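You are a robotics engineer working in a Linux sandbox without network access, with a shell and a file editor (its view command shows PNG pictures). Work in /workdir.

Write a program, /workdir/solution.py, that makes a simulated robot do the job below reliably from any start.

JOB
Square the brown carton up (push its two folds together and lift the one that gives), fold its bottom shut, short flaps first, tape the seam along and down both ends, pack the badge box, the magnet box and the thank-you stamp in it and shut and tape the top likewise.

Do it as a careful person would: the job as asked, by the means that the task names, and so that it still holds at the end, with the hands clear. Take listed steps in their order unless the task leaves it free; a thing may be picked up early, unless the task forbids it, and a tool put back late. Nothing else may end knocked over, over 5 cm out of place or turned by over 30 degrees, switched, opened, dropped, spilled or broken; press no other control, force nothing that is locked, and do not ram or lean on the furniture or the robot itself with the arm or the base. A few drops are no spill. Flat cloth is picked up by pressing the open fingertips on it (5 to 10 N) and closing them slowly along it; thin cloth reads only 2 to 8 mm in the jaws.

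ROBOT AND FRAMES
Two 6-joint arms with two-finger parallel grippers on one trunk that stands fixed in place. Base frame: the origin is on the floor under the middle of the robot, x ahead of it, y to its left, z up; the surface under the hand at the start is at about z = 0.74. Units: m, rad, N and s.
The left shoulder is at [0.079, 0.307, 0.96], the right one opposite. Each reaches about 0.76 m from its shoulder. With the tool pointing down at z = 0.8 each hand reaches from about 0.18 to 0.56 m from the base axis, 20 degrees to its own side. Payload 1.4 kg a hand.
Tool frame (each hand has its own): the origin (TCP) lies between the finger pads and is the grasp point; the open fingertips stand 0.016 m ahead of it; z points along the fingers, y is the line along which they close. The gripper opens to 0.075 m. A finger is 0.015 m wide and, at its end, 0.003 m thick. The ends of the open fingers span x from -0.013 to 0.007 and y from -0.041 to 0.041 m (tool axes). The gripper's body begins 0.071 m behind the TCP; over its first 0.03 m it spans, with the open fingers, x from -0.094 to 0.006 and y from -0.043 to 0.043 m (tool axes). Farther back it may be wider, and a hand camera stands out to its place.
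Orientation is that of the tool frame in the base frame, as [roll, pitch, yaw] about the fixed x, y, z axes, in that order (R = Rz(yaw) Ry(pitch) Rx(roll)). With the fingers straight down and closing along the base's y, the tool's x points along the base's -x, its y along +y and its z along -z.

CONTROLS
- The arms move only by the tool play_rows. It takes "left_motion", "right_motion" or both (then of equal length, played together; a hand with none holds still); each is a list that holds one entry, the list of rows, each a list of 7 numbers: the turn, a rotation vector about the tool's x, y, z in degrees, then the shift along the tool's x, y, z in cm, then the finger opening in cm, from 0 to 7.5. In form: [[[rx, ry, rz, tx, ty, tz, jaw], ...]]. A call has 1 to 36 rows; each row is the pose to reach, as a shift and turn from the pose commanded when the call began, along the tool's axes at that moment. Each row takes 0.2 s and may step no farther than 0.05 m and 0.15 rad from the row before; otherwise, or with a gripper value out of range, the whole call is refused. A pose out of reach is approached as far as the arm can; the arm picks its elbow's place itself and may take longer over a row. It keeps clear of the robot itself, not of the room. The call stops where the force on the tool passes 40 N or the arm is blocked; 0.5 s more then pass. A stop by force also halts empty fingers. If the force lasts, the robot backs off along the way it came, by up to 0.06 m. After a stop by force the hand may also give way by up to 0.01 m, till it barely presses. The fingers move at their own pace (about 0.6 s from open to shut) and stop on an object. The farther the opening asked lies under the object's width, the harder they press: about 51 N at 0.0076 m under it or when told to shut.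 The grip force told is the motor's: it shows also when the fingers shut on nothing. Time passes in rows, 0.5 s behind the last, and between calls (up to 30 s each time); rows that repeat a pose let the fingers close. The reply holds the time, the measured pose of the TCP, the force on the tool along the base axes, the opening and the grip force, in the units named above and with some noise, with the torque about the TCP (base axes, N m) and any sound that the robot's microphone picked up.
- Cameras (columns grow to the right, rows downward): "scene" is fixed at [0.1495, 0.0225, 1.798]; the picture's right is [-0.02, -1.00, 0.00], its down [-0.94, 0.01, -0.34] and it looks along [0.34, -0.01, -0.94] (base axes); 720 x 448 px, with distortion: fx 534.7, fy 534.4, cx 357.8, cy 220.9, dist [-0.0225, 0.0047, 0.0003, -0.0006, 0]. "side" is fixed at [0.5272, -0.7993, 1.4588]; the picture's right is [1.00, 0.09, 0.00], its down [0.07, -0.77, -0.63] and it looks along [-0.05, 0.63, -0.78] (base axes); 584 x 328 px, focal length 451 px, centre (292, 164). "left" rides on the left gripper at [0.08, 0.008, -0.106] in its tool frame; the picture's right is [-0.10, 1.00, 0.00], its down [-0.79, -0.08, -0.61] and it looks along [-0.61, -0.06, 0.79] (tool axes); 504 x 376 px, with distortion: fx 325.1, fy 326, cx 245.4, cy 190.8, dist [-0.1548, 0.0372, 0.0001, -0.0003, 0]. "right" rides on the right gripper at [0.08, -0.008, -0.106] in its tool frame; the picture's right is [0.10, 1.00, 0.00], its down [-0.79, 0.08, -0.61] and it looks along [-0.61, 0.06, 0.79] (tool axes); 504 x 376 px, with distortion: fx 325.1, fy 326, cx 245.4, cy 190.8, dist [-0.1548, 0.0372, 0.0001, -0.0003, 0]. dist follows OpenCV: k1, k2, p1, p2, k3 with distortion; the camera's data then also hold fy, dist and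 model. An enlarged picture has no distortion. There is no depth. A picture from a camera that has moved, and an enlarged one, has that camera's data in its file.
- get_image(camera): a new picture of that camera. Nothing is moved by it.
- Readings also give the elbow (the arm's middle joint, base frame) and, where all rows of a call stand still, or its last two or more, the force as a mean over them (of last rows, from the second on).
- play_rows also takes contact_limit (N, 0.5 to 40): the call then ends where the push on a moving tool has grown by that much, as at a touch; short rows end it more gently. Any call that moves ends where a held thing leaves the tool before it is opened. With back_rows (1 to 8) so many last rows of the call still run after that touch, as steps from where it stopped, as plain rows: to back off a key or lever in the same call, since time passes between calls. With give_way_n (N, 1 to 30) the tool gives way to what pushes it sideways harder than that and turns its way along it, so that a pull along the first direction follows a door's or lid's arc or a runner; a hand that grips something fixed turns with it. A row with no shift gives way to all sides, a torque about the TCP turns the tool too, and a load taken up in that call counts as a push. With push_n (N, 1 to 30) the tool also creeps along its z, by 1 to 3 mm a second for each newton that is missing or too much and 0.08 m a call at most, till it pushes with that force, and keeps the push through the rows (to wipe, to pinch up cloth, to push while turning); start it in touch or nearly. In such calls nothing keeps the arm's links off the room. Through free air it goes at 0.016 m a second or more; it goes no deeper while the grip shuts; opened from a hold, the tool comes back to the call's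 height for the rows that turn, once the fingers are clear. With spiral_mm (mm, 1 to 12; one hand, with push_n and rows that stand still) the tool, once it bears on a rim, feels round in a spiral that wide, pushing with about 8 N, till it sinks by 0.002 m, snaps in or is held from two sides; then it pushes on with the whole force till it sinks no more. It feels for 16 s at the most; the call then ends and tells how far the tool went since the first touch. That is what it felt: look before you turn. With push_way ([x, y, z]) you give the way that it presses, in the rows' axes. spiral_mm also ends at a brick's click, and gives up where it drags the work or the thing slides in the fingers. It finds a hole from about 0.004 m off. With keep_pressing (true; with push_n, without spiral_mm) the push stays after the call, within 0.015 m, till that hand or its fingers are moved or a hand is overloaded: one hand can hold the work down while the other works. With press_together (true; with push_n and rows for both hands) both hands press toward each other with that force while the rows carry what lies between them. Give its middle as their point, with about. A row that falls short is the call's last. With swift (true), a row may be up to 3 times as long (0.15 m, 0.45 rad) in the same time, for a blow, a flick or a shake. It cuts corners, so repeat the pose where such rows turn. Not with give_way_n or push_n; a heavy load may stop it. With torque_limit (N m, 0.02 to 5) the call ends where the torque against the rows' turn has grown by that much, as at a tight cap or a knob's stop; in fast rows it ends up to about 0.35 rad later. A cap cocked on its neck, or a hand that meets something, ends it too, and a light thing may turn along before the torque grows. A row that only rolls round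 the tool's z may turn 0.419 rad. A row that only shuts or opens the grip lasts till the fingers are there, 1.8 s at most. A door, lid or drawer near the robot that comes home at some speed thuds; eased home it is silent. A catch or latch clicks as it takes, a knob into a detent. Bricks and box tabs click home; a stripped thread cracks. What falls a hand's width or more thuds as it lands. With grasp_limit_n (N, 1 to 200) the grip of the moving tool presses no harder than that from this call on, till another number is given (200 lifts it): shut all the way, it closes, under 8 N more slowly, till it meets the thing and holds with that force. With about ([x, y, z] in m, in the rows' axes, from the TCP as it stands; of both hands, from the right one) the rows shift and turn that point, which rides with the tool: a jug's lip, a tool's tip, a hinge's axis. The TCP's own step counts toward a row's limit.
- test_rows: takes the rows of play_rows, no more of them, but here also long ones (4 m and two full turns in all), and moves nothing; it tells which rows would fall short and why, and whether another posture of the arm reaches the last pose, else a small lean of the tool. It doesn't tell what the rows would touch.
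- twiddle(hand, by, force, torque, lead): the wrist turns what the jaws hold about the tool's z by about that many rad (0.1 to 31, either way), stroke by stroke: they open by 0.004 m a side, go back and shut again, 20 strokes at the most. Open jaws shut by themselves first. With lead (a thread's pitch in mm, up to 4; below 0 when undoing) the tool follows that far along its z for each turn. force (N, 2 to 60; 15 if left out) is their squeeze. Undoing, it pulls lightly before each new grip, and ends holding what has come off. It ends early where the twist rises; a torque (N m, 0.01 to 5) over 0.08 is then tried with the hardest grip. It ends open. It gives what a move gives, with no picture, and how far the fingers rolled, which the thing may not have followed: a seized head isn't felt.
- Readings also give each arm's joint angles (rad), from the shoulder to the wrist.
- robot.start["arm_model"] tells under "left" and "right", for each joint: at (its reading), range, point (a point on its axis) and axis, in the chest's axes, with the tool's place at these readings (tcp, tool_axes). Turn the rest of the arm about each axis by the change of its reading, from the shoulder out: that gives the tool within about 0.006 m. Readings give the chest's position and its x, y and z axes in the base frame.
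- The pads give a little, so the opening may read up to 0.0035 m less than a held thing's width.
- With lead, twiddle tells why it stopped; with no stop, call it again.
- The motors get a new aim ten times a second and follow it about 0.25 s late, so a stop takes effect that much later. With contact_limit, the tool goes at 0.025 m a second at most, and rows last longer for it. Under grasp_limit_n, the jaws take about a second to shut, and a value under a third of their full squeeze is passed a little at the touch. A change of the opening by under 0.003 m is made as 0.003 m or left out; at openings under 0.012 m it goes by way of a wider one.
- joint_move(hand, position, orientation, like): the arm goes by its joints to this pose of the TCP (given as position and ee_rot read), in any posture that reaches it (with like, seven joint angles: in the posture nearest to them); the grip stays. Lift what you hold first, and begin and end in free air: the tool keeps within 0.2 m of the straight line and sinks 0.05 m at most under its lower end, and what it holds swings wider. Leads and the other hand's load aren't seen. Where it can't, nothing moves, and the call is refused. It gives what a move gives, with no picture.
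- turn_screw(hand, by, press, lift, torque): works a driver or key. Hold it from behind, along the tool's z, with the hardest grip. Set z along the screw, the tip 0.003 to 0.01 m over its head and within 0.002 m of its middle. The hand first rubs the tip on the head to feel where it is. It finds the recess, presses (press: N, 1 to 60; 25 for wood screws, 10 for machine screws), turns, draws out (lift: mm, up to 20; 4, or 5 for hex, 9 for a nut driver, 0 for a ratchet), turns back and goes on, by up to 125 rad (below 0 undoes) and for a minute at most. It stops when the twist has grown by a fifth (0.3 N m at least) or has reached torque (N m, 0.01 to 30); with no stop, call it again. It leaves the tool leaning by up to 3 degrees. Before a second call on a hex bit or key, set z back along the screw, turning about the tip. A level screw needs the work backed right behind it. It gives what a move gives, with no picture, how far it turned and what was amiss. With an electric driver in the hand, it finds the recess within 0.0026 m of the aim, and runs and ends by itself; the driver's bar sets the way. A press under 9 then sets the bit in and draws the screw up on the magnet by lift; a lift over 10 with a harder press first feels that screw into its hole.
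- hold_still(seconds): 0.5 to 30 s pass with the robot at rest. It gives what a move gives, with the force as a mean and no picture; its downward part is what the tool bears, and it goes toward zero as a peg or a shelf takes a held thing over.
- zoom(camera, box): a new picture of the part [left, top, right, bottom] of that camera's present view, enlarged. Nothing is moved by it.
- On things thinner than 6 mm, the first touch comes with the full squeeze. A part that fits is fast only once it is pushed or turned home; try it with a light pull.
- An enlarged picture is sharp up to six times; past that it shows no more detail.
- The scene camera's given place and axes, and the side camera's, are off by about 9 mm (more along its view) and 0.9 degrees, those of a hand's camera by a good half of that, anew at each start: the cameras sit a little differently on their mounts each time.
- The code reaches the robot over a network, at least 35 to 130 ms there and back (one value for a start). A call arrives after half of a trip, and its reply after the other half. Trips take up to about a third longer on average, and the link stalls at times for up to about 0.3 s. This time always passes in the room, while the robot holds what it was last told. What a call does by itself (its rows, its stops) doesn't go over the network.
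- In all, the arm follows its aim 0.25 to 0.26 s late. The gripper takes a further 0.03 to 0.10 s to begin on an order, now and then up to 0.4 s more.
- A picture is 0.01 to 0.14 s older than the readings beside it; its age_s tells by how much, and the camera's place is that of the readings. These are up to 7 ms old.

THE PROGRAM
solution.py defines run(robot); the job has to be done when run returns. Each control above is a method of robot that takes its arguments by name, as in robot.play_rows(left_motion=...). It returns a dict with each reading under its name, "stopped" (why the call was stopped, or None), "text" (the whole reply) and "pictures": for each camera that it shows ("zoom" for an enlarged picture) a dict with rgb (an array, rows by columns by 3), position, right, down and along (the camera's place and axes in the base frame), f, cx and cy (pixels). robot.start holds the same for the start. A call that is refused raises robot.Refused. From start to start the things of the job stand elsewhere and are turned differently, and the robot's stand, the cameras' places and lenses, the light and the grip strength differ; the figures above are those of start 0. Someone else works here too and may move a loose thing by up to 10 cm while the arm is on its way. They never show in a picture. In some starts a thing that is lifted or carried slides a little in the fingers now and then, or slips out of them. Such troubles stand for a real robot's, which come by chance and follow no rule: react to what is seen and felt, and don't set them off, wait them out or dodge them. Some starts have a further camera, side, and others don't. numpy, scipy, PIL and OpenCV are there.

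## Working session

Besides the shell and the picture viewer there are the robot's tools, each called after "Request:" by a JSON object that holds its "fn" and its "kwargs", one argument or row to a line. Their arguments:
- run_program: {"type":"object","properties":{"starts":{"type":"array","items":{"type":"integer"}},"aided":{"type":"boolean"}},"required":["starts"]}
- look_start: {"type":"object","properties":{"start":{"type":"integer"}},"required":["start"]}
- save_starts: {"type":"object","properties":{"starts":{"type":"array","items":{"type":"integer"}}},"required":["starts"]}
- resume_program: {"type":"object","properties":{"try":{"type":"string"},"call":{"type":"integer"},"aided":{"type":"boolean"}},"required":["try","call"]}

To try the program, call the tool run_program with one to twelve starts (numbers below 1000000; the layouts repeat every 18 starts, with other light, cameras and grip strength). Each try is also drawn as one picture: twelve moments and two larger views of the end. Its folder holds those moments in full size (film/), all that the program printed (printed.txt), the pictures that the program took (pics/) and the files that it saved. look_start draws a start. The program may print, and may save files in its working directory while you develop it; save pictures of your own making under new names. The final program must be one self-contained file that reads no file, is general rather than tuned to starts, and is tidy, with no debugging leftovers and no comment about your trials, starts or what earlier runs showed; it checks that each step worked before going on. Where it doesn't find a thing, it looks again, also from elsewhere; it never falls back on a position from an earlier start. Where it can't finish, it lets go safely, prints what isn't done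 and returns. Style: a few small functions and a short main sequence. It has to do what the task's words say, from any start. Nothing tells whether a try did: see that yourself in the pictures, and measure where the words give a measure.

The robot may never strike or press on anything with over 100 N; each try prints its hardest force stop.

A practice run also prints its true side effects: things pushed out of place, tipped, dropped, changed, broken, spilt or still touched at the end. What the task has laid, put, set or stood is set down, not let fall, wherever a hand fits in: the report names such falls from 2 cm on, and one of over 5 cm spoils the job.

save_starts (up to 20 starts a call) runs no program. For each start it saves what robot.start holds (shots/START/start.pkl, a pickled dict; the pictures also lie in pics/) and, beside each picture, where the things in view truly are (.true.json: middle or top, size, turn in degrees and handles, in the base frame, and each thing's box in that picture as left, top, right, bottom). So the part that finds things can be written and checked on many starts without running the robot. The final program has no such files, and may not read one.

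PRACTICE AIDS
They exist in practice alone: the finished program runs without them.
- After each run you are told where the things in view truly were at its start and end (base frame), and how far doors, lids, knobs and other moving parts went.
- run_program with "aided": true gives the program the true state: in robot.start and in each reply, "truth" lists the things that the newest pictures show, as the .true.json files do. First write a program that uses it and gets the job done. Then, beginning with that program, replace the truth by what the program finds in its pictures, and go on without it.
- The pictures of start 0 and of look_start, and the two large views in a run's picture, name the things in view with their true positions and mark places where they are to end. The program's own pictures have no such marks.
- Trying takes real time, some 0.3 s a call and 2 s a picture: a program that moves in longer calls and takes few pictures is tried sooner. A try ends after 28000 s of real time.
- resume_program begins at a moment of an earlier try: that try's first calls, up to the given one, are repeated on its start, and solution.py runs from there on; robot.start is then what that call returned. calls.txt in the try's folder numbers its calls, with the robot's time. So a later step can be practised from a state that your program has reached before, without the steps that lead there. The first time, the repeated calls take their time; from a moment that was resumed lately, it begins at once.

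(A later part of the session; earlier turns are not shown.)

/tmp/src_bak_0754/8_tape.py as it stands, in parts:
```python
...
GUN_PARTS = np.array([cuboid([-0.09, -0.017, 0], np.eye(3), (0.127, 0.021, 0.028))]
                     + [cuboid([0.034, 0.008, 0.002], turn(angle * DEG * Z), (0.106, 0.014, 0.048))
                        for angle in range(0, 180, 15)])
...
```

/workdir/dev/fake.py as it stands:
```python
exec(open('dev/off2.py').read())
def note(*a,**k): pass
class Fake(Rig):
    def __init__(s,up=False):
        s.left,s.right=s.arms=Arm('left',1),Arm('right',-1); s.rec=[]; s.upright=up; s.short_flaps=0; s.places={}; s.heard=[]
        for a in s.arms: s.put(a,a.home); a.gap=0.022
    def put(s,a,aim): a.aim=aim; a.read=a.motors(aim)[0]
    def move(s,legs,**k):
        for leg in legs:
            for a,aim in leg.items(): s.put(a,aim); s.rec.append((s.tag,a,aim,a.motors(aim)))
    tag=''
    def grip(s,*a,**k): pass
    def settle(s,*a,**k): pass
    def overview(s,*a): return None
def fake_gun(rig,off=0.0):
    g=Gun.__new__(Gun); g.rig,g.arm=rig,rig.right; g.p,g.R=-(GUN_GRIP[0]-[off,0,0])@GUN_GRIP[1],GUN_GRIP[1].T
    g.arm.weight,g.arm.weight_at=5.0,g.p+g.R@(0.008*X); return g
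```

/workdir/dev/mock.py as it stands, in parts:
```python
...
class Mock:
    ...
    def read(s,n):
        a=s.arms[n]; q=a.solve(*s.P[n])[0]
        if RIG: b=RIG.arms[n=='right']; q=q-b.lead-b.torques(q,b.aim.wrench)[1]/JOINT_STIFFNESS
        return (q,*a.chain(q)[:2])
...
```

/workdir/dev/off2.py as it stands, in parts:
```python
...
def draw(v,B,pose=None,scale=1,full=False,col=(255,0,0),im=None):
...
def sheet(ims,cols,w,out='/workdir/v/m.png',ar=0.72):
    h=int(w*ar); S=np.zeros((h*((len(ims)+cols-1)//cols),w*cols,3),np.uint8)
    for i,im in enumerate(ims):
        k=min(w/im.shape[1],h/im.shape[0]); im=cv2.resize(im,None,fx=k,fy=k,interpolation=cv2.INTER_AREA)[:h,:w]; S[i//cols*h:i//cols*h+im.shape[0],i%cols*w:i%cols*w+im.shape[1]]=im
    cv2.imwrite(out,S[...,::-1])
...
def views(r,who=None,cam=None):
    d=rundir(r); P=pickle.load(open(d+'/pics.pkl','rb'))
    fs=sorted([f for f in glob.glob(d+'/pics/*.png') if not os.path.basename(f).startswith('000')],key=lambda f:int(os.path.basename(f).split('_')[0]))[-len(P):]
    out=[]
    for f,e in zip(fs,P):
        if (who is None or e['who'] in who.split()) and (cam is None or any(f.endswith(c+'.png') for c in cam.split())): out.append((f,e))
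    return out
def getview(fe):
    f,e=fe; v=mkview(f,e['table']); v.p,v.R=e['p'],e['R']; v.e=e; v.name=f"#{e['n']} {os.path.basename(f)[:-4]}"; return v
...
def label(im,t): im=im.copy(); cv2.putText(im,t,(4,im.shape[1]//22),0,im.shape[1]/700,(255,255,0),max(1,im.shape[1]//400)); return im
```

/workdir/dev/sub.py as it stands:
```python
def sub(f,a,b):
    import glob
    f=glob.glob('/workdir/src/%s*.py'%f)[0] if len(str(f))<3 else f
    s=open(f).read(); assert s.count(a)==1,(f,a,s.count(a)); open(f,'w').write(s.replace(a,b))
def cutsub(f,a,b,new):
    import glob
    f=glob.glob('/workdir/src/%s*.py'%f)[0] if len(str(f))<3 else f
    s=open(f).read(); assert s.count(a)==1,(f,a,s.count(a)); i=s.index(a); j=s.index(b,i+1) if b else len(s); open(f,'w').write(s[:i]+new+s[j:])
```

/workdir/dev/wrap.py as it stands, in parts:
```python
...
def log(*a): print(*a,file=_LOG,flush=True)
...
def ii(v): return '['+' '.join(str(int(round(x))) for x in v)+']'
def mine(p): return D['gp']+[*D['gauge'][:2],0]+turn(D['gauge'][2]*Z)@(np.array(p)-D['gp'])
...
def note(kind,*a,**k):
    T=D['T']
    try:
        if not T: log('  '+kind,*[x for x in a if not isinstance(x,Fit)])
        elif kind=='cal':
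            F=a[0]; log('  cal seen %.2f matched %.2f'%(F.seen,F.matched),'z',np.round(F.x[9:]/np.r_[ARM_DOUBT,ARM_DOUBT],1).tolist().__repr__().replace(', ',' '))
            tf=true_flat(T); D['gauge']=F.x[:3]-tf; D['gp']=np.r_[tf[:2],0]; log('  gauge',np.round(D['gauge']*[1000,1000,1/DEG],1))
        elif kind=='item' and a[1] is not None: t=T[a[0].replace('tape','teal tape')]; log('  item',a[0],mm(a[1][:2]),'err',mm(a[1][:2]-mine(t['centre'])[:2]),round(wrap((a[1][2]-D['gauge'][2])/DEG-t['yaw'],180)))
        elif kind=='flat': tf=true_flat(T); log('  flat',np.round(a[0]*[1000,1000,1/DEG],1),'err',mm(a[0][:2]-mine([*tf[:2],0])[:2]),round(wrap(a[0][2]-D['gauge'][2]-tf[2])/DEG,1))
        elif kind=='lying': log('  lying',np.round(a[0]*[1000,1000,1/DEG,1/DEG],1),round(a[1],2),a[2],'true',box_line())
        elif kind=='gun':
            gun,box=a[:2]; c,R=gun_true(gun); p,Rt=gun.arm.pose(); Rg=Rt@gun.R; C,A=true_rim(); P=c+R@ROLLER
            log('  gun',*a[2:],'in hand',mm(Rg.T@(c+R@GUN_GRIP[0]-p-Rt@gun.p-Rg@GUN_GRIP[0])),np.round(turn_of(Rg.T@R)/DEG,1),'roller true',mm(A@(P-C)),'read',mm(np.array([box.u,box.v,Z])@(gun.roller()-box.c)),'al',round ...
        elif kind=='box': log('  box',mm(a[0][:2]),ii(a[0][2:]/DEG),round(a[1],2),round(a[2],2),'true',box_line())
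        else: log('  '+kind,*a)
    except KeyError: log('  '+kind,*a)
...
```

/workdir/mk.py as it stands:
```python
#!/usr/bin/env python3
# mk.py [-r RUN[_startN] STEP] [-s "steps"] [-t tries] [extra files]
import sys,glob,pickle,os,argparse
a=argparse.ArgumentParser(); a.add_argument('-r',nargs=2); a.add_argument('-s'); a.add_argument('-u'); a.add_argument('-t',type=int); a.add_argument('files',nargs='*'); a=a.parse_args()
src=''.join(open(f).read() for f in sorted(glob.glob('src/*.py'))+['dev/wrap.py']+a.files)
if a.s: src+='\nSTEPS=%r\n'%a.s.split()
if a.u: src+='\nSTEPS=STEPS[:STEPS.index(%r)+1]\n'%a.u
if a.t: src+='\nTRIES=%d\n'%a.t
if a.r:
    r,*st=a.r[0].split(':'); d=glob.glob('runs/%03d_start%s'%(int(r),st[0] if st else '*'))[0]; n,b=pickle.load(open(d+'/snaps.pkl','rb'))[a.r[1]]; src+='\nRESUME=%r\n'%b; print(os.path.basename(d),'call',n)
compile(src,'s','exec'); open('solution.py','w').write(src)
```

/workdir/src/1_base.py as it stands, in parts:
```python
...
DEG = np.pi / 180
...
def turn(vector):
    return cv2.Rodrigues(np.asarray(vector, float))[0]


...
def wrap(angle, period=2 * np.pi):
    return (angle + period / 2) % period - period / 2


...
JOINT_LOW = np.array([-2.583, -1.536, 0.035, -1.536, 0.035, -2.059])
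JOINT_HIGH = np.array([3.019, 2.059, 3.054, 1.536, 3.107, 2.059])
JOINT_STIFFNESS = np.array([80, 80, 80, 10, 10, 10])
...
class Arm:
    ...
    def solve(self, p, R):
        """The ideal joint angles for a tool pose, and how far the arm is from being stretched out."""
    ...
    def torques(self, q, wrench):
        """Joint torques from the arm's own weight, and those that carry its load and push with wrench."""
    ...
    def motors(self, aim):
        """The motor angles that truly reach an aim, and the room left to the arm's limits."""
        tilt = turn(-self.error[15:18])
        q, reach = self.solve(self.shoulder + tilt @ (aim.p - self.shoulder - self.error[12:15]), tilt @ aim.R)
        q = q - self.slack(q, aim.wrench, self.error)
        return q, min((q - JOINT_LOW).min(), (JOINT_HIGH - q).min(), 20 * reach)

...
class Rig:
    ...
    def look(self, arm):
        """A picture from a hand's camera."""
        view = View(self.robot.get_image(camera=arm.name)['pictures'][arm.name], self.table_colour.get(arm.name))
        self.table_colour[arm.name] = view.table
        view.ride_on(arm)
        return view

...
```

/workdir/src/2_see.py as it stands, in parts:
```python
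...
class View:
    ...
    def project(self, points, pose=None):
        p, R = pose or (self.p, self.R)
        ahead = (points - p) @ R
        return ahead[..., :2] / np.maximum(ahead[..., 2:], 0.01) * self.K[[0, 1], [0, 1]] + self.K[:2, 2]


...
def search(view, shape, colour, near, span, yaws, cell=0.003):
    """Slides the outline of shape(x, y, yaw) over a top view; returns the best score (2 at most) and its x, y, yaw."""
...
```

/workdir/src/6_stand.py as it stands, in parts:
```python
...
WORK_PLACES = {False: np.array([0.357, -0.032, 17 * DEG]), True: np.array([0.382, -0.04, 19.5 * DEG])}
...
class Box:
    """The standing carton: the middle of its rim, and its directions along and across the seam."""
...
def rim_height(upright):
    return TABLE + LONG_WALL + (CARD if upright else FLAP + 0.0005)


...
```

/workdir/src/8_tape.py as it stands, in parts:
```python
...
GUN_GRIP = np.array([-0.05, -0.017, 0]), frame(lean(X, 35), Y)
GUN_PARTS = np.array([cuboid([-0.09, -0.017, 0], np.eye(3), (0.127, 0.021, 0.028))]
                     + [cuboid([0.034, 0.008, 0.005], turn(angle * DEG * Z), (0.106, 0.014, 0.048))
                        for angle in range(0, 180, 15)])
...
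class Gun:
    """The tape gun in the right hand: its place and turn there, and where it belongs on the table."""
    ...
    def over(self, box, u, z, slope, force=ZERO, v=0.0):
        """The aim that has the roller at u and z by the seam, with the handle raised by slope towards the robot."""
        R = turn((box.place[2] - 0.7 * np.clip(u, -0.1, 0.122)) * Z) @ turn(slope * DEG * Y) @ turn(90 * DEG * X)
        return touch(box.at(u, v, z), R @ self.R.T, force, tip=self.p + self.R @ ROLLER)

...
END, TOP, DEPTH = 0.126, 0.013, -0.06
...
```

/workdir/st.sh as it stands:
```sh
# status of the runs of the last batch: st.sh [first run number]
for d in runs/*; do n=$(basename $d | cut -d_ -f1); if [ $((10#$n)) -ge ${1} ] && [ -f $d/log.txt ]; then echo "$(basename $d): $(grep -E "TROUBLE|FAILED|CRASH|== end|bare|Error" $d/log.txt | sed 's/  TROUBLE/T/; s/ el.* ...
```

```bash
cd /workdir && cat > dev/gt.py <<'E'
from scipy.optimize import least_squares
GP,GR=-GUN_GRIP[0]@GUN_GRIP[1],GUN_GRIP[1].T
def gun_truth(e,R0=None):
    g,gp=e['gauge']; Gz=turn(g[2]*Z); mine=lambda p: gp+[*g[:2],0]+Gz@(np.array(p)-gp)
    G=e['T']['teal tape gun']; c=np.array(G['centre']); R0=Gz.T@(e['arms'][1][1]@GR if R0 is None else R0)
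    def res(w):
        R=turn(w)@R0; return np.r_[(R@[-0.0935,-0.017,0]-np.array(G['handles'][0])+c)/0.0005,wrap(np.arctan2(R[1,0],R[0,0])/DEG-G['yaw'],180)/0.3,(np.arccos(R[2,2])/DEG-G.get('tilt',0))/0.3,w/0.3]
    return mine(c),Gz@turn(least_squares(res,np.zeros(3)).x)@R0
E
cat > /tmp/c.py <<'E'
exec(open('dev/off2.py').read()); exec(open('dev/gt.py').read())
ims=[]
def crop(v,B,s=3):
    im=draw(v,B,scale=s); q=v.project(B).reshape(-1,2)*s; a=np.maximum(q.min(0)-60,0).astype(int); b=(q.max(0)+60).astype(int); return im[a[1]:b[1],a[0]:b[0]]
for st in (0,17,7):
    f=views(f'94:{st}','measure')[0]; v=getview(f); c,R=gun_truth(f[1]); ims.append(label(crop(v,c+GUN_PARTS@R.T),str(st)))
for st in (0,17,7):
    f=[f for f in views(f'94:{st}','reach_for','right') if 'teal tape gun' in f[1]['fresh']][-1]; v=getview(f); G=f[1]['T']['teal tape gun']; c,R=gun_truth(f[1],turn(G['yaw']*DEG*Z)); ims.append(draw(v,c+GUN_PARTS@R.T,scale=2))
sheet(ims,3,520,ar=0.85)
print(G)
E
python3 /tmp/c.py
```

```text
{'name': 'teal tape gun', 'centre': [0.404, -0.528, 0.769], 'size': [0.307, 0.125, 0.058], 'yaw': 25.0, 'tilt': 0, 'foot_top_z': [0.74, 0.798], 'handles': [[0.327, -0.584, 0.769]]}
```

View /workdir/v/m.png

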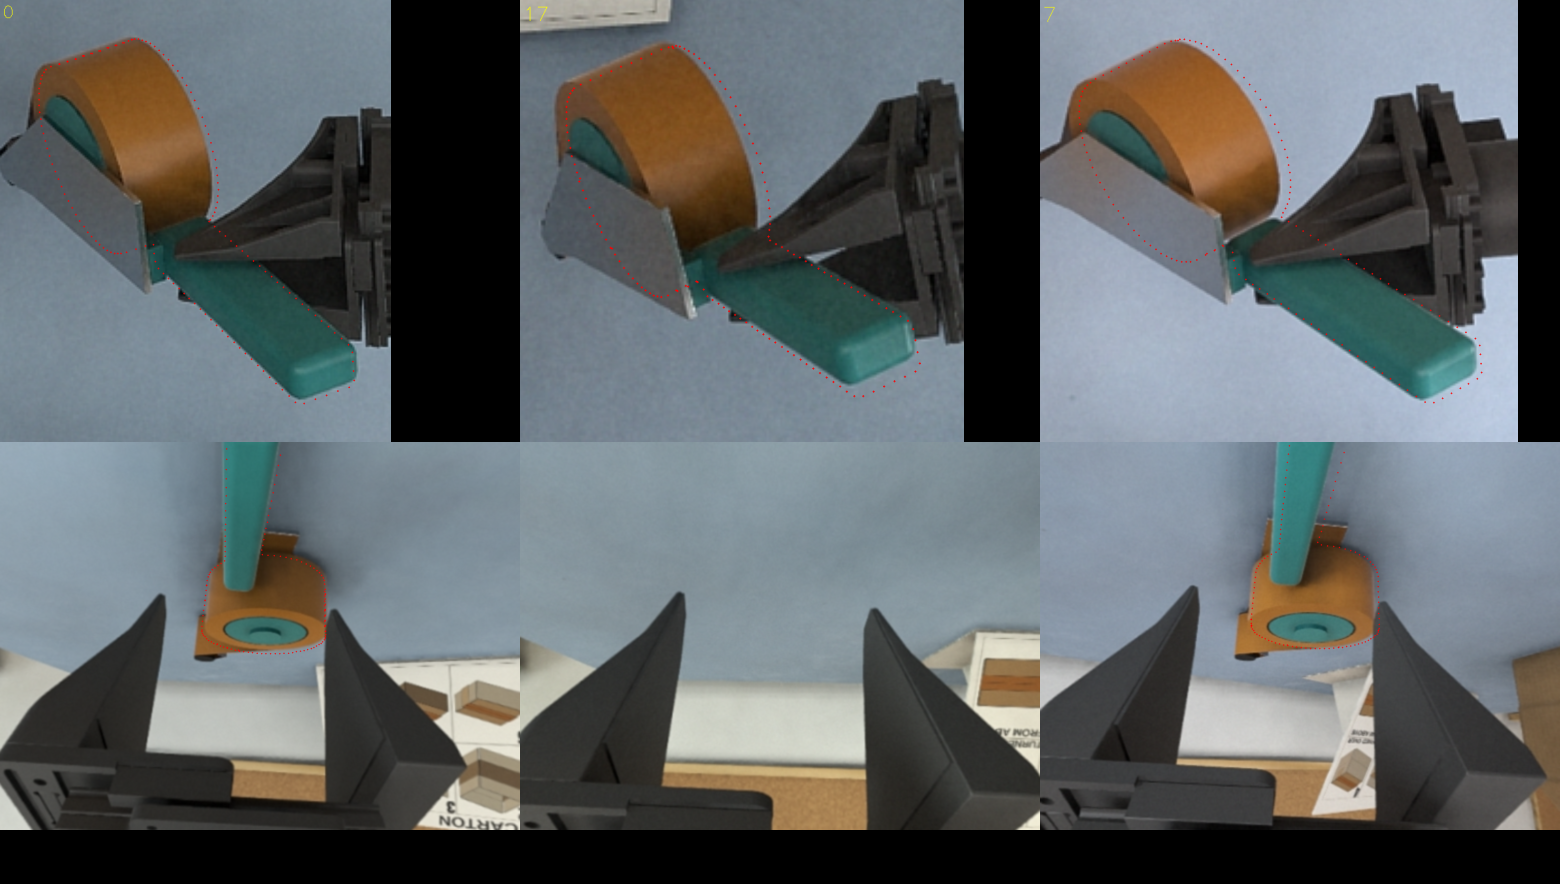

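```bash
cd /workdir && cat > /tmp/b.py <<'E'
exec(open('dev/fake.py').read())
rig=Fake(); arm=rig.right; gun=fake_gun(rig)
def parts(aim):
    q,room=arm.motors(aim); qc=q+arm.torques(q,aim.wrench)[1]/JOINT_STIFFNESS
    m=np.minimum(qc-JOINT_LOW,JOINT_HIGH-qc); j=m.argmin(); r=arm.solve(aim.p,aim.R)[1]
    return f"J{j+1} {m[j]/DEG:3.0f} r{r*1000:3.0f}"
for up in (False,True):
    print('top' if up else 'bottom')
    for dx,dy,dyaw in ((0,0,0),(-10,0,0),(10,0,0),(20,0,0),(0,10,0),(0,-10,0),(0,-25,0),(0,0,3),(0,0,-3)):
        box=Box(WORK_PLACES[up]+[dx/1000,dy/1000,dyaw*DEG],rim_height(up))
        print(f'  {dx:3} {dy:3} {dyaw:2} far',' | '.join(parts(gun.over(box,END,z,s,-5*box.u+1*Z)) for z,s in((-0.06,80),(-0.013,68))),parts(gun.over(box,END+.003,0.026,62)),parts(gun.over(box,0.15,0.04,68)),' near',' | '.join(parts(gun.over(box,-END,z,s,5.5*box.u-d*Z)) for z,s,d in((-0.014,41,0),(-0.06,41,0),(-0.06,41,2.5),(-0.06,44,2.5),(-0.06,53,0))))
E
python3 /tmp/b.py; grep -A1 "^#28[0-4] " runs/094_start3/log.txt | cut -c1-200 | head -4; for s in 0 2 3 6 7; do grep -E "^  gun -126 -60 5.5" runs/094_start$s/log.txt | sed 's/in hand.*roller true/T/; s/  gun -126 -60 5.5//' | uniq | tr '\n' ';' | cut -c1-700; echo; done
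```

```text
bottom
    0   0  0 far J6  14 r 41 | J6  14 r 81 J6  18 r 86 J6  18 r 29  near J2  24 r331 | J3  16 r377 | J3  15 r377 | J3  18 r364 | J3  28 r327
  -10   0  0 far J6  13 r 50 | J6  13 r 89 J6  17 r 94 J6  17 r 37  near J2  21 r333 | J3  15 r379 | J3  14 r379 | J3  17 r368 | J3  26 r331
   10   0  0 far J6  14 r 32 | J6  14 r 72 J6  18 r 79 J6  18 r 21  near J3  27 r328 | J3  16 r373 | J3  15 r373 | J3  19 r361 | J3  29 r321
   20   0  0 far J4  14 r 23 | J6  15 r 64 J6  19 r 71 J6  19 r 13  near J5  27 r325 | J3  17 r370 | J3  16 r370 | J3  20 r356 | J5  28 r316
    0  10  0 far J6  12 r 40 | J6  12 r 80 J6  16 r 85 J6  16 r 28  near J2  23 r337 | J3  14 r383 | J3  13 r383 | J3  16 r370 | J3  27 r331
    0 -10  0 far J6  16 r 42 | J6  15 r 81 J6  19 r 87 J6  19 r 30  near J5  23 r322 | J3  17 r368 | J3  17 r368 | J3  19 r357 | J5  27 r321
    0 -25  0 far J4  15 r 43 | J6  18 r 82 J6  22 r 87 J6  22 r 31  near J5  14 r308 | J5  14 r353 | J5  17 r353 | J5  20 r343 | J5  21 r312
    0   0  3 far J4  13 r 30 | J6  17 r 70 J6  21 r 77 J4  21 r 19  near J5  19 r313 | J5  19 r358 | J3  19 r358 | J3  22 r347 | J5  23 r311
    0   0 -3 far J6  10 r 52 | J6  10 r 91 J6  14 r 96 J6  14 r 39  near J2  18 r343 | J2  13 r389 | J3  12 r389 | J3  15 r377 | J6  24 r339
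top
    0   0  0 far J6  20 r 37 | J6  20 r 86 J6  24 r 99 J6  24 r 41  near J5  15 r367 | J3   9 r405 | J3   9 r405 | J3  11 r393 | J5  21 r352
  -10   0  0 far J6  19 r 46 | J6  19 r 96 J6  23 r108 J6  23 r 50  near J5  16 r372 | J3   8 r412 | J3   7 r412 | J3  10 r400 | J3  20 r360
   10   0  0 far J4  19 r 27 | J6  20 r 77 J6  24 r 91 J6  24 r 32  near J5  15 r361 | J3  11 r398 | J3  10 r398 | J3  13 r385 | J5  21 r344
   20   0  0 far J4  15 r 17 | J6  21 r 68 J6  25 r 82 J6  25 r 23  near J5  15 r355 | J3  13 r390 | J3  12 r390 | J3  15 r377 | J5  20 r336
    0  10  0 far J6  18 r 36 | J6  18 r 86 J6  22 r 99 J6  22 r 40  near J3  16 r377 | J3   7 r416 | J3   6 r416 | J3   9 r402 | J3  20 r358
    0 -10  0 far J4  20 r 37 | J6  22 r 87 J6  26 r100 J6  25 r 41  near J5  12 r357 | J3  12 r393 | J3  11 r393 | J3  14 r382 | J5  19 r346
    0 -25  0 far J4  18 r 38 | J6  25 r 87 J5  28 r100 J5  28 r 42  near J5  10 r343 | J5  10 r375 | J5  14 r375 | J5  15 r367 | J5  16 r335
    0   0  3 far J4  15 r 25 | J6  24 r 75 J6  28 r 88 J6  28 r 30  near J5  11 r343 | J5  11 r376 | J5  14 r376 | J5  16 r365 | J5  17 r330
    0   0 -3 far J6  16 r 48 | J6  16 r 98 J6  20 r110 J6  20 r 52  near J3  13 r390 | J3   3 r432 | J3   2 r432 | J3   6 r418 | J3  17 r373
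#280 436s roll |l[382 -21 916] e[-6 0 1]1d F[2 1 24] g75 |r[114 -108 1007] e[0 0 4]2d F[-2 -1 -2] g22 C[351 -35 866] el-90 az18 W87 B98/98/90/90 T0/0/0/3
  gun -126 -60 5.5 [-0.   2.6 -2.5] in hand [-12 0 -2] [-0.7 -0.2  1.4] roller true [-127 2 -45] read [-120 0 -51] al 37
#281 437s roll |l[382 -21 916] e[-6 0 1]1d F[2 1 24] g75 |r[114 -108 1007] e[0 0 3]2d F[-2 -2 -3] g22 C[351 -35 866] el-90 az18 W87 B98/98/90/90 T0/0/0/3
  gun -126 -60 5.5 [-0.   2.6 -2.5] in hand [-13 0 -2] [-0.7 -0.2  1.4] roller true [-127 2 -45] read [-120 0 -51] al 37
 [ 0.   1.6 -2.5] T [-127 0 -53] read [-123 1 -55] al 39; [ 0.   1.5 -2.5] T [-126 0 -52] read [-123 1 -55] al 38; [ 0.   1.4 -2.5] T [-127 1 -52] read [-123 2 -54] al 38; [ 0.   1.3 -2.5] T [-127 1 -52] read [-123 1 -54] al 38; [-0.  -1.1 -0.9] T [-127 3 -57] read [-124 2 -58] al 40; [-0.  -0.5 -0.7] T [-127 7 -58] read [-125 2 -59] al 40; [ 0.  -0.7 -0.6] T [-126 -1 -57] read [-124 2 -58] al 40;

 [ 0.   2.  -2.5] T [-128 -4 -50] read [-120 1 -51] al 39; [-0.   1.9 -2.5] T [-127 -4 -50] read [-120 2 -51] al 39; [ 0.   1.7 -2.5] T [-127 -4 -49] read [-120 3 -51] al 38; [ 0.   1.5 -2.5] T [-127 -3 -50] read [-120 5 -51] al 38; [ 0.   1.2 -2.5] T [-127 -3 -50] read [-120 4 -51] al 38; [-0.   1.4 -2.5] T [-128 -4 -47] read [-119 4 -48] al 38; [-0.   1.3 -2.5] T [-127 -5 -46] read [-119 2 -48] al 37; [-0.   1.2 -2.5] T [-128 -5 -48] read [-119 2 -48] al 38; [-0.   1.1 -2.5] T [-128 -5 -48] read [-118 2 -49] al 38; [-0.   1.  -2.5] T [-126 -5 -47] read [-118 2 -49] al 38;

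 [-0.   2.6 -2.5] T [-127 2 -45] read [-120 0 -51] al 37; [ 0.   2.6 -2.5] T [-127 2 -45] read [-120 0 -51] al 37; [-0.   2.6 -2.5] T [-128 2 -47] read [-120 0 -52] al 38; [ 0.   2.6 -2.5] T [-127 1 -46] read [-120 0 -52] al 37; [-0.   2.6 -2.5] T [-127 1 -46] read [-120 0 -52] al 37; [-0.   2.5 -2.5] T [-128 1 -48] read [-120 0 -53] al 38; [-0.   2.5 -2.5] T [-128 1 -47] read [-120 1 -53] al 38; [ 0.   0.9 -1.4] T [-126 -5 -50] read [-121 -2 -55] al 39; [ 0.   1.  -1.6] T [-127 -4 -52] read [-121 -2 -56] al 39;

 [-0.   1.5 -2.5] T [-128 -2 -56] read [-122 -3 -58] al 39; [ 0.   1.8 -2.5] T [-125 -1 -53] read [-122 1 -56] al 39; [-0.  -1.2 -0.8] T [-130 8 -58] read [-125 3 -57] al 41; [ 0.  -0.7 -1. ] T [-125 0 -59] read [-125 2 -59] al 39; [-0.  -0.5 -0.7] T [-125 0 -57] read [-125 1 -58] al 40;

 [-0.   0.1 -1.5] T [-127 -12 -59] read [-127 -3 -61] al 41;
```

```bash
cd /workdir && python3 - <<'E'
exec(open('dev/sub.py').read())
sub('dev/wrap.py',"'al',round(np.arcsin(-R[2,0])/DEG))","'al',round(np.arcsin(-R[2,0])/DEG),*(['dq',np.round((gun.arm.read-gun.arm.motors(gun.arm.aim)[0])/DEG,1),'q',ii(gun.arm.read/DEG),'F',ii(D['r']['right_ft_force'])] if globals().get('DQ') else []))")
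T='/workdir/src/8_tape.py'
sub(T,"[0.034, 0.008, 0.005]","[0.034, 0.008, 0.002]")
E
cat > /tmp/t.py <<'E'
DQ=1
_m=Gun.measure
def measure(self):
    self.rig.look(self.arm)
    _m(self)
    self.rig.look(self.arm)
    self.p, self.R = -GUN_GRIP[0] @ GUN_GRIP[1], GUN_GRIP[1].T
Gun.measure=measure
E
./mk.py -r 94:3 tape -s tape -t 1 /tmp/t.py
```

```text
094_start3 call 189
```

Request:
{"fn": "resume_program", "kwargs": {
  "try": "094_start3",
  "call": 189,
  "aided": true
}}

```text
start 3: the program ran to its end; ended at 444 s after 91 calls; force stops 0; side effects: none; picture: runs/096_start3/film.png
truly, at the start (base frame, m): badge box middle [0.222, -0.019, 0.755], turned 176.0 degrees; brown carton inside top [0.354, -0.199, 0.818], turned -87.0 degrees; magnet box middle [0.536, -0.042, 0.757], turned -45.0 degrees; thank-you stamp middle [0.417, 0.077, 0.752], turned -50.0 degrees; brown carton front bottom flap middle [0.309, -0.202, 0.742], turned to 0.0 degrees (shut 90.0, open 0.0); brown carton back bottom flap middle [0.318, -0.351, 0.751], turned to 0.0 degrees (shut 90.0, open 0.0); brown carton left bottom flap middle [0.311, -0.166, 0.748], turned to 0.0 degrees (shut 90.0, open 0.0); brown carton back wall middle [0.407, -0.346, 0.751], turned to 178.0 degrees (shut 90.0, open 0.0); brown carton right bottom flap middle [0.324, -0.386, 0.744], turned to -0.0 degrees (shut 90.0, open 0.0); brown carton left wall middle [0.396, -0.161, 0.748], turned to 2.0 degrees (shut 90.0, open 0.0); brown carton right wall middle [0.409, -0.381, 0.744], turned to 2.0 degrees (shut 90.0, open 0.0); brown carton front top flap middle [0.487, -0.191, 0.742], turned to 0.0 degrees (shut 90.0, open 0.0); brown carton back top flap middle [0.496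, -0.341, 0.751], turned to 0.0 degrees (shut 90.0, open 0.0); brown carton left top flap middle [0.481, -0.156, 0.748], turned to 0.0 degrees (shut 90.0, open 0.0); brown carton right top flap middle [0.494, -0.376, 0.744], turned to -0.0 degrees (shut 90.0, open 0.0); teal tape gun middle [0.329, -0.584, 0.769], turned 15.0 degrees
truly, at the end (base frame, m): brown carton middle [0.33, 0.04, 0.866], turned -162.0 degrees; badge box middle [0.386, 0.328, 0.755], turned -179.0 degrees; brown carton inside top [0.354, -0.033, 0.911], turned -162.0 degrees; magnet box middle [0.487, 0.326, 0.757], turned 1.0 degrees; thank-you stamp middle [0.279, 0.327, 0.752], turned 0.0 degrees; brown carton back wall middle [0.372, -0.108, 0.866], turned to 92.6 degrees (shut 90.0, open 0.0); brown carton back bottom flap middle [0.36, -0.072, 0.917], turned to 90.5 degrees (shut 90.0, open 0.0); brown carton right bottom flap middle [0.281, -0.059, 0.908], turned to 97.6 degrees (shut 90.0, open 0.0); teal tape gun middle [0.322, -0.586, 0.769], turned 14.0 degrees; brown carton right wall middle [0.245, -0.069, 0.866], turned to 87.4 degrees (shut 90.0, open 0.0); brown carton front bottom flap middle [0.342, 0.004, 0.917], turned to 90.5 degrees (shut 90.0, open 0.0); brown carton back top flap middle [0.372, -0.107, 0.778], turned to 1.2 degrees (shut 90.0, open 0.0); brown carton right top flap middle [0.245, -0.069, 0.782], turned to -0.0 degrees (shut 90.0, open 0.0); brown carton left bottom flap middle [0.421, -0.009, 0.908], turned to 98.0 degrees (shut 90.0, open 0.0); leaflet middle [0.642, -0.381, 0.873], turned -87.0 degrees; brown carton front top flap middle [0.33, 0.04, 0.778], turned to 0.5 degrees (shut 90.0, open 0.0)
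truly, parts that move: brown carton front bottom flap turns from 90 (shut) to 0 (open) degrees: 0 at the start, -0.1 to 90.5 on the way, 90.5 at the end; brown carton back bottom flap turns from 90 (shut) to 0 (open) degrees: 0 at the start, -20.3 to 90.5 on the way, 90.5 at the end; brown carton left bottom flap turns from 90 (shut) to 0 (open) degrees: 0 at the start, 0 to 166.6 on the way, 98 at the end; brown carton back wall turns from 90 (shut) to 0 (open) degrees: 178 at the start, 45 to 178 on the way, 92.6 at the end; brown carton right bottom flap turns from 90 (shut) to 0 (open) degrees: -0 at the start, -0 to 165.6 on the way, 97.6 at the end; brown carton left wall turns from 90 (shut) to 0 (open) degrees: 2 at the start, 2 to 135 on the way, 87.4 at the end; brown carton right wall turns from 90 (shut) to 0 (open) degrees: 2 at the start, 2 to 135 on the way, 87.4 at the end; brown carton front top flap turns from 90 (shut) to 0 (open) degrees: 0 at the start, -0.8 to 3.4 on the way, 0.5 at the end
```

```bash
cd /workdir && grep -E "^  (gun|held|bare)" runs/096_start3/log.txt | sed 's/  gun //; s/in hand \(.*\) roller true/H\1 T/; s/read /R/; s/  */ /g' | awk 'NR<3||NR>38||NR%5==0' | cut -c1-190
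cat > /tmp/c.py <<'E'
exec(open('dev/off2.py').read()); exec(open('dev/gt.py').read())
ims=[]
for f in views('96','measure','right'):
    v=getview(f); p,R=f[1]['arms'][1]; ims.append(draw(v,p+(GP+GUN_PARTS@GR.T)@R.T,scale=1.5))
sheet(ims,2,750,ar=0.75)
E
python3 /tmp/c.py
```

```text
 held [ 2.1 0.5 -3.2 0.3 1.8 0.2] 0.55 0.93
90 13 2 [0.2 0. 0. ] H[-4 -4 -5] [-1.1 1.4 0.3] T [83 8 13] R[87 0 11] al 63 dq [-0.1 0.2 -0.2 0.6 -0.1 0.6] q [19 7 94 44 36 95] F [3 -1 -1]
126 -60 5 [-0. -0.8 0.4] H[-3 -5 -4] [0.3 1.5 0.5] T [127 14 -61] R[130 5 -61] al 79 dq [ 0.3 0.6 -0.2 -1. -0.6 -0.2] q [19 38 63 60 33 97] F [8 2 -3]
126 -13 5 [-0. -1.2 1.2] H[-4 -4 -4] [ 1.1 1.5 -0. ] T [125 4 -12] R[130 -3 -13] al 68 dq [-0.5 0.4 -0.4 -0.3 -0.2 0.3] q [19 21 80 48 35 98] F [9 2 -3]
100 13 10.0 [-0. -0.1 0. ] H[-3 -5 -5] [0.2 1.6 0.1] T [97 7 13] R[98 0 15] al 62 dq [-0.3 0.2 -0.5 0.8 -0.6 0. ] q [19 10 92 44 36 96] F [1 0 7]
37 13 7.7 [-1.2 0.4 0. ] H[-2 -5 -5] [-0.5 1.3 -0.1] T [34 7 13] R[39 0 14] al 60 dq [ 0. -0.2 0.4 -0.9 0.1 0.3] q [19 -4 106 44 34 91] F [3 1 3]
-27 13 7.0 [-0.3 -0.2 0. ] H[-2 -4 -5] [-0. 1.3 0.5] T [-33 8 14] R[-29 1 13] al 57 dq [ 0.2 -0.1 -0.2 0.5 0. 0.2] q [19 -20 120 48 33 87] F [3 1 3]
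-90 13 7.0 [-0.3 0.2 0. ] H[-3 -4 -6] [0.3 1.3 0.5] T [-95 7 14] R[-90 -1 13] al 53 dq [ 0.3 -0.6 0.1 -0.1 0.4 0.3] q [17 -36 129 56 31 80] F [1 1 3]
-126 -14 2.5 [ 0. -0. -0.5] H[-6 -1 -4] [0.2 1.3 1.6] T [-127 9 -4] R[-124 0 -11] al 39 dq [ 0.2 0.6 -0.5 -0.6 0.2 0.6] q [12 -62 148 55 26 73] F [-3 -1 -3]
-126 -26 5.5 [ 0. 0.2 -1.5] H[-7 -1 -5] [-0.6 1.5 1.2] T [-128 9 -13] R[-123 -1 -20] al 38 dq [-0. -0.6 -0.3 -0.2 0.1 -0.4] q [12 -64 151 53 26 72] F [-4 -1 -3]
-126 -26 5.5 [ 0. 0.2 -1.8] H[-7 -1 -5] [-0.7 1.6 1.4] T [-127 10 -13] R[-123 -1 -21] al 38 dq [-0.1 -0.7 -0.2 -0.2 0.1 -0.5] q [12 -64 151 53 26 72] F [-4 -2 -1]
-126 -37 5.5 [ 0. 0.3 -2. ] H[-6 0 -4] [-0.7 1.7 1.2] T [-127 9 -27] R[-123 -1 -34] al 38 dq [ 0.2 -1.3 0.2 -0.4 0.5 0.1] q [12 -66 155 51 27 72] F [-2 -1 -2]
-126 -48 5.5 [ 0. 0.5 -2.1] H[-6 0 -5] [-0.6 1.5 0.7] T [-128 7 -41] R[-123 -3 -46] al 39 dq [-0.3 -1. 0. 0. 0.5 -0.1] q [12 -66 157 50 27 72] F [-4 0 -2]
-126 -60 5.5 [-0. 0.7 -2.3] H[-7 0 -5] [-0.6 1.4 0.9] T [-128 7 -51] R[-123 -4 -57] al 39 dq [-0.5 -0.5 -0.4 0.5 0.4 -0.5] q [12 -67 159 49 26 72] F [-3 -2 -3]
-128 -60 5 [-0. 1. -1.8] H[-5 -1 -4] [-0.7 1.3 1.2] T [-129 4 -62] R[-129 -4 -68] al 48 dq [-0.2 0.7 0.6 -0.2 0.8 0.2] q [14 -53 154 46 29 76] F [-6 -3 -5]
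 bare [0. 0. 0.]
```

View /workdir/v/m.png

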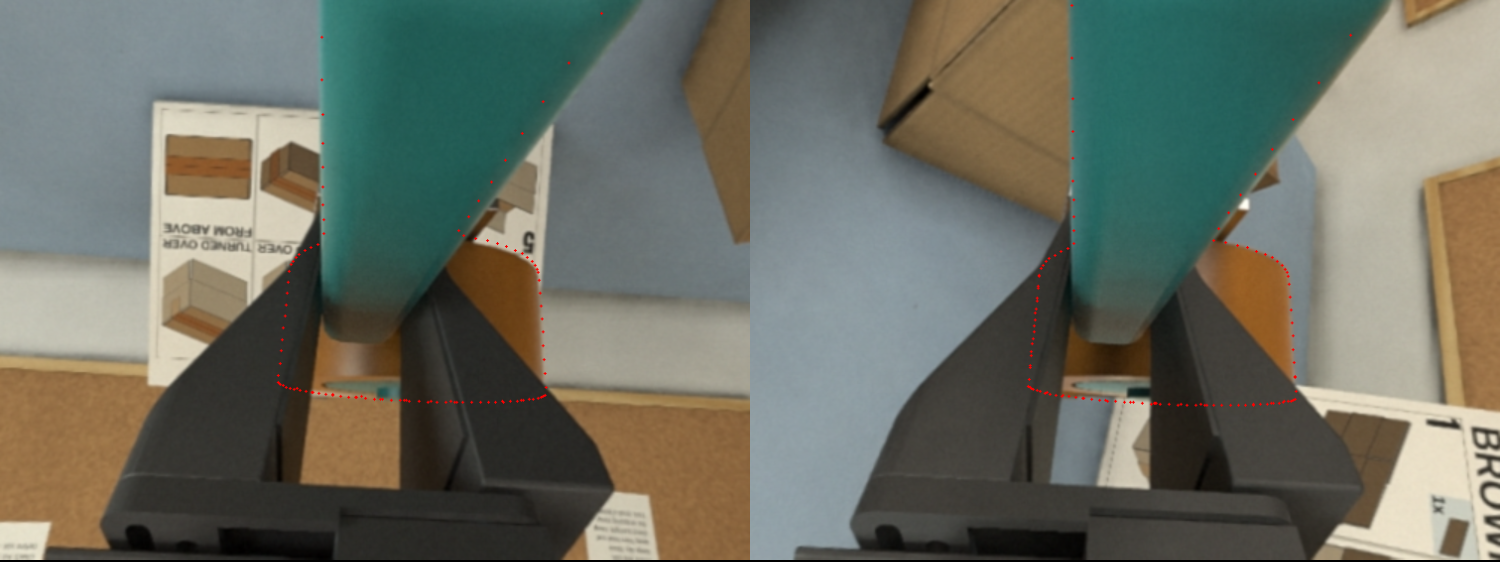

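```bash
cd /workdir && cat > dev/walls.py <<'E'
import re,sys,glob,numpy as np
for f in sorted(sum((glob.glob('runs/%03d_start*/log.txt'%int(r)) for r in sys.argv[2:]),[])):
    L=open(f).read().split('\n'); s=''; last=None
    for i,l in enumerate(L):
        m=re.match(r'  gun (\S+) (\S+) (\S+) .*roller true \[(.*?)\] read \[(.*?)\] al (\d+)',l)
        if m and float(m[3])>0 and (int(m[1])<=-126 if sys.argv[1]=='n' else int(m[1])==126):
            T=m[4].split(); h=L[i-1][L[i-1].index('heard'):] if 'heard' in L[i-1] else ''; F=re.findall(r'F\[(.*?)\]',L[i-1])[-1].split()
            C=re.search(r'C\[(.*?)\] el(\S+)',L[i-1])
            if not s: s=f"{f[5:-8]} {'top' if int(C[2])>0 else 'bot'} v{T[1]} Ru{m[5].split()[0]} x{C[1].split()[0]}:"
            t=f" {T[2]}"+('r' if 'rip' in h else '')+('S' if 'snap' in h else '')
            if t!=last: s+=t
            last=t; end=C[1].split()[0]
        if (l.startswith('  bare') or 'TROUBLE' in l) and s: print(s,'x'+end,l[:30]); s=''
E
python3 dev/walls.py n 88 90 94 96; python3 dev/walls.py f 88 90 94 96
```

```text
090_start0 bot v6 Ru-129 x373: -12 -13 -19 -20 -19 -29 -30 -29 -35 -42 -43 -71 -70 -58 -50 -49 -47 x384   bare [0.206 0.036 0.036]
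090_start1 bot v0 Ru-124 x357: -9 -8r -14 -13 -14 -16 -29r -42r -54 -63S x357   bare [0. 0. 0.]
090_start1 top v-3 Ru-124 x387: -9 -9r -20r -30 -42r -54rS -56S x387   bare [0. 0. 0.]
094_start0 bot v1 Ru-123 x359: -7 -9r -13 -19r -18 -20 -19 -38 -37 -37r -37 -41 -42 -53 -52 -64S x359   bare [0. 0. 0.]
094_start0 top v2 Ru-125 x390: -11 -13r -22r -33 -45r -57rS -64rS x390   bare [0.138 0.    0.   ]
094_start0 top v5 Ru-126 x384: -11r -12 -21r -35 -47r -58rS -62 -58 -55 -51 x389   TROUBLE tape the roller does
094_start0 top v-3 Ru-125 x382: -12 -12r -21r -35 -44r -57rS -64r -60S x382   bare [0. 0. 0.]
094_start2 bot v-9 Ru-121 x357: -11r -11 -9 -11 -13 -15 -18 -32 -31 -39 -50 -49 -50 -66S x357   bare [0.    0.    0.022]
094_start2 bot v-12 Ru-121 x357: -9 -8 -7r -10 -12 -14 -18 -29 -28 -26 -37 -36 -37r -37 -47 -46 -48 -48r -47 -65S x357   bare [0. 0. 0.]
094_start3 bot v-3 Ru-121 x351: -3 -5 -7r -11 -12 -13 -14 -26 -28 -25 -34 -36 -45 -47 -54S x351   bare [0.   0.   0.03]
094_start3 bot v-4 Ru-121 x351: -7 -9r -13 -14 -26 -35 -36 -46 -48 -47r -55S x351   bare [0. 0. 0.]
094_start3 top v-7 Ru-121 x376: -5 -6r -16 -26r -39r -50 -52rS -56 -55S x376   bare [0. 0. 0.]
094_start6 bot v0 Ru-122 x353: -9 -11r -15 -18 -19 -20 -21 -33 -45 -56 -65S x353   bare [0.   0.   0.02]
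094_start6 bot v-6 Ru-122 x351: -14 -13 -13r -13 -14 -17 -20r -36 -37 -35 -33 -38 -40 -53 -65S x351   bare [0.    0.    0.002]
094_start6 top v6 Ru-124 x391: -10 -12 -23 -33 -45 -58 -63 -60 -54 -53 x391   bare [0.206 0.034 0.036]
094_start6 top v-1 Ru-124 x383: -12 -14r -23r -35 -45r -59rS -61 -58 -55 -52 -50 -51 x388   TROUBLE tape the roller does
094_start6 top v-2 Ru-124 x384: -11r -14 -23r -33 -47r -57rS -61 -58 -56 -52 x389   bare [0.14  0.036 0.   ]
094_start7 bot v-10 Ru-129 x357: -11 -12r -18 -28r -29 -30 -44r -59 -65S x357   bare [0. 0. 0.]
096_start3 bot v9 Ru-124 x349: -4 -4r -12 -13 -27r -41r -51 -62S x349   bare [0. 0. 0.]
090_start0 bot v0 Ru123 x373: -66 -49 -32 -34 -24 -13 x373   bare [0.206 0.036 0.036]
090_start1 bot v6 Ru130 x357: -62 -50r -47 -33r -21 -9r -9 x357   bare [0. 0. 0.]
090_start1 top v4 Ru130 x387: -60 -60r -50rS -34r -21 -10r x387   bare [0. 0. 0.]
090_start2 bot v-29 Ru128 x357: -61 -48 -34 -21 -10 x357   TROUBLE tape the roller does
090_start2 bot v-2 Ru146 x358: -56 -57 -41 -19 -23 -25 -24 -22 -21 -19 12 11 -7 x358   TROUBLE tape the roller does
094_start0 bot v2 Ru126 x358: -57 -44r -33r -20 -7r x358   bare [0. 0. 0.]
094_start0 top v-2 Ru128 x384: -54 -53r -38rS -25r -14r -3 x384   bare [0.138 0.    0.   ]
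094_start0 top v2 Ru126 x384: -45 -32 -19 -8 10 x384   TROUBLE tape the roller does
094_start0 top v2 Ru127 x382: -50 -50r -34r -34 -35 -33 -30 -13r -1 x382   bare [0. 0. 0.]
094_start17 bot v9 Ru133 x358: -49 -50r -38 -26r -14r 7 7r 7 x358   TROUBLE tape the roller does
094_start2 bot v-5 Ru132 x356: -57 -41r -33r -33 -12r -12 -13 -5 x356   bare [0.    0.    0.022]
094_start2 bot v-3 Ru131 x356: -53 -54 -38r -31r -17r -17 -18 -18r -3 x356   bare [0. 0. 0.]
094_start2 top v-5 Ru134 x373: -38 -30 -16 -4 13 x373   TROUBLE tape left hand out o
094_start3 bot v1 Ru133 x350: -60 -49r -34r -22 -9r -9 -10 x350   bare [0.   0.   0.03]
094_start3 bot v-1 Ru133 x350: -57 -43r -31r -20 -7r -7 -8 x350   bare [0. 0. 0.]
094_start3 top v3 Ru134 x376: -61 -61r -46rS -34r -34 -33 -25 -13r x376   bare [0. 0. 0.]
094_start6 bot v3 Ru129 x352: -57 -45r -32r -20 -8r x352   bare [0.   0.   0.02]
094_start6 bot v-1 Ru130 x350: -57 -41r -34r -21 -5r x350   bare [0.    0.    0.002]
094_start6 top v5 Ru129 x384: -54 -54r -39 -28 -18 -7 x384   bare [0.206 0.034 0.036]
094_start6 top v5 Ru129 x383: -60 -59r -45 -29 -16 -7 x383   TROUBLE tape the roller does
094_start6 top v3 Ru130 x385: -53 -53r -40 -27 -15 -5 x385   bare [0.14  0.036 0.   ]
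094_start7 bot v-5 Ru128 x357: -61 -50 -39r -25r -12r x356   bare [0. 0. 0.]
096_start3 bot v15 Ru132 x349: -61 -48r -48 -37r -23 -12r x348   bare [0. 0. 0.]
```

```bash
cd /workdir && cat > /tmp/c.py <<'E'
exec(open('dev/off2.py').read())
ims=[]
for st in (3,0):
    fs=views(f'94:{st}','check_tape')[-3:]
    for f in fs: ims.append(getview(f).rgb)
sheet(ims,3,500,ar=0.76)
E
python3 /tmp/c.py
```

```text
(no output)
```

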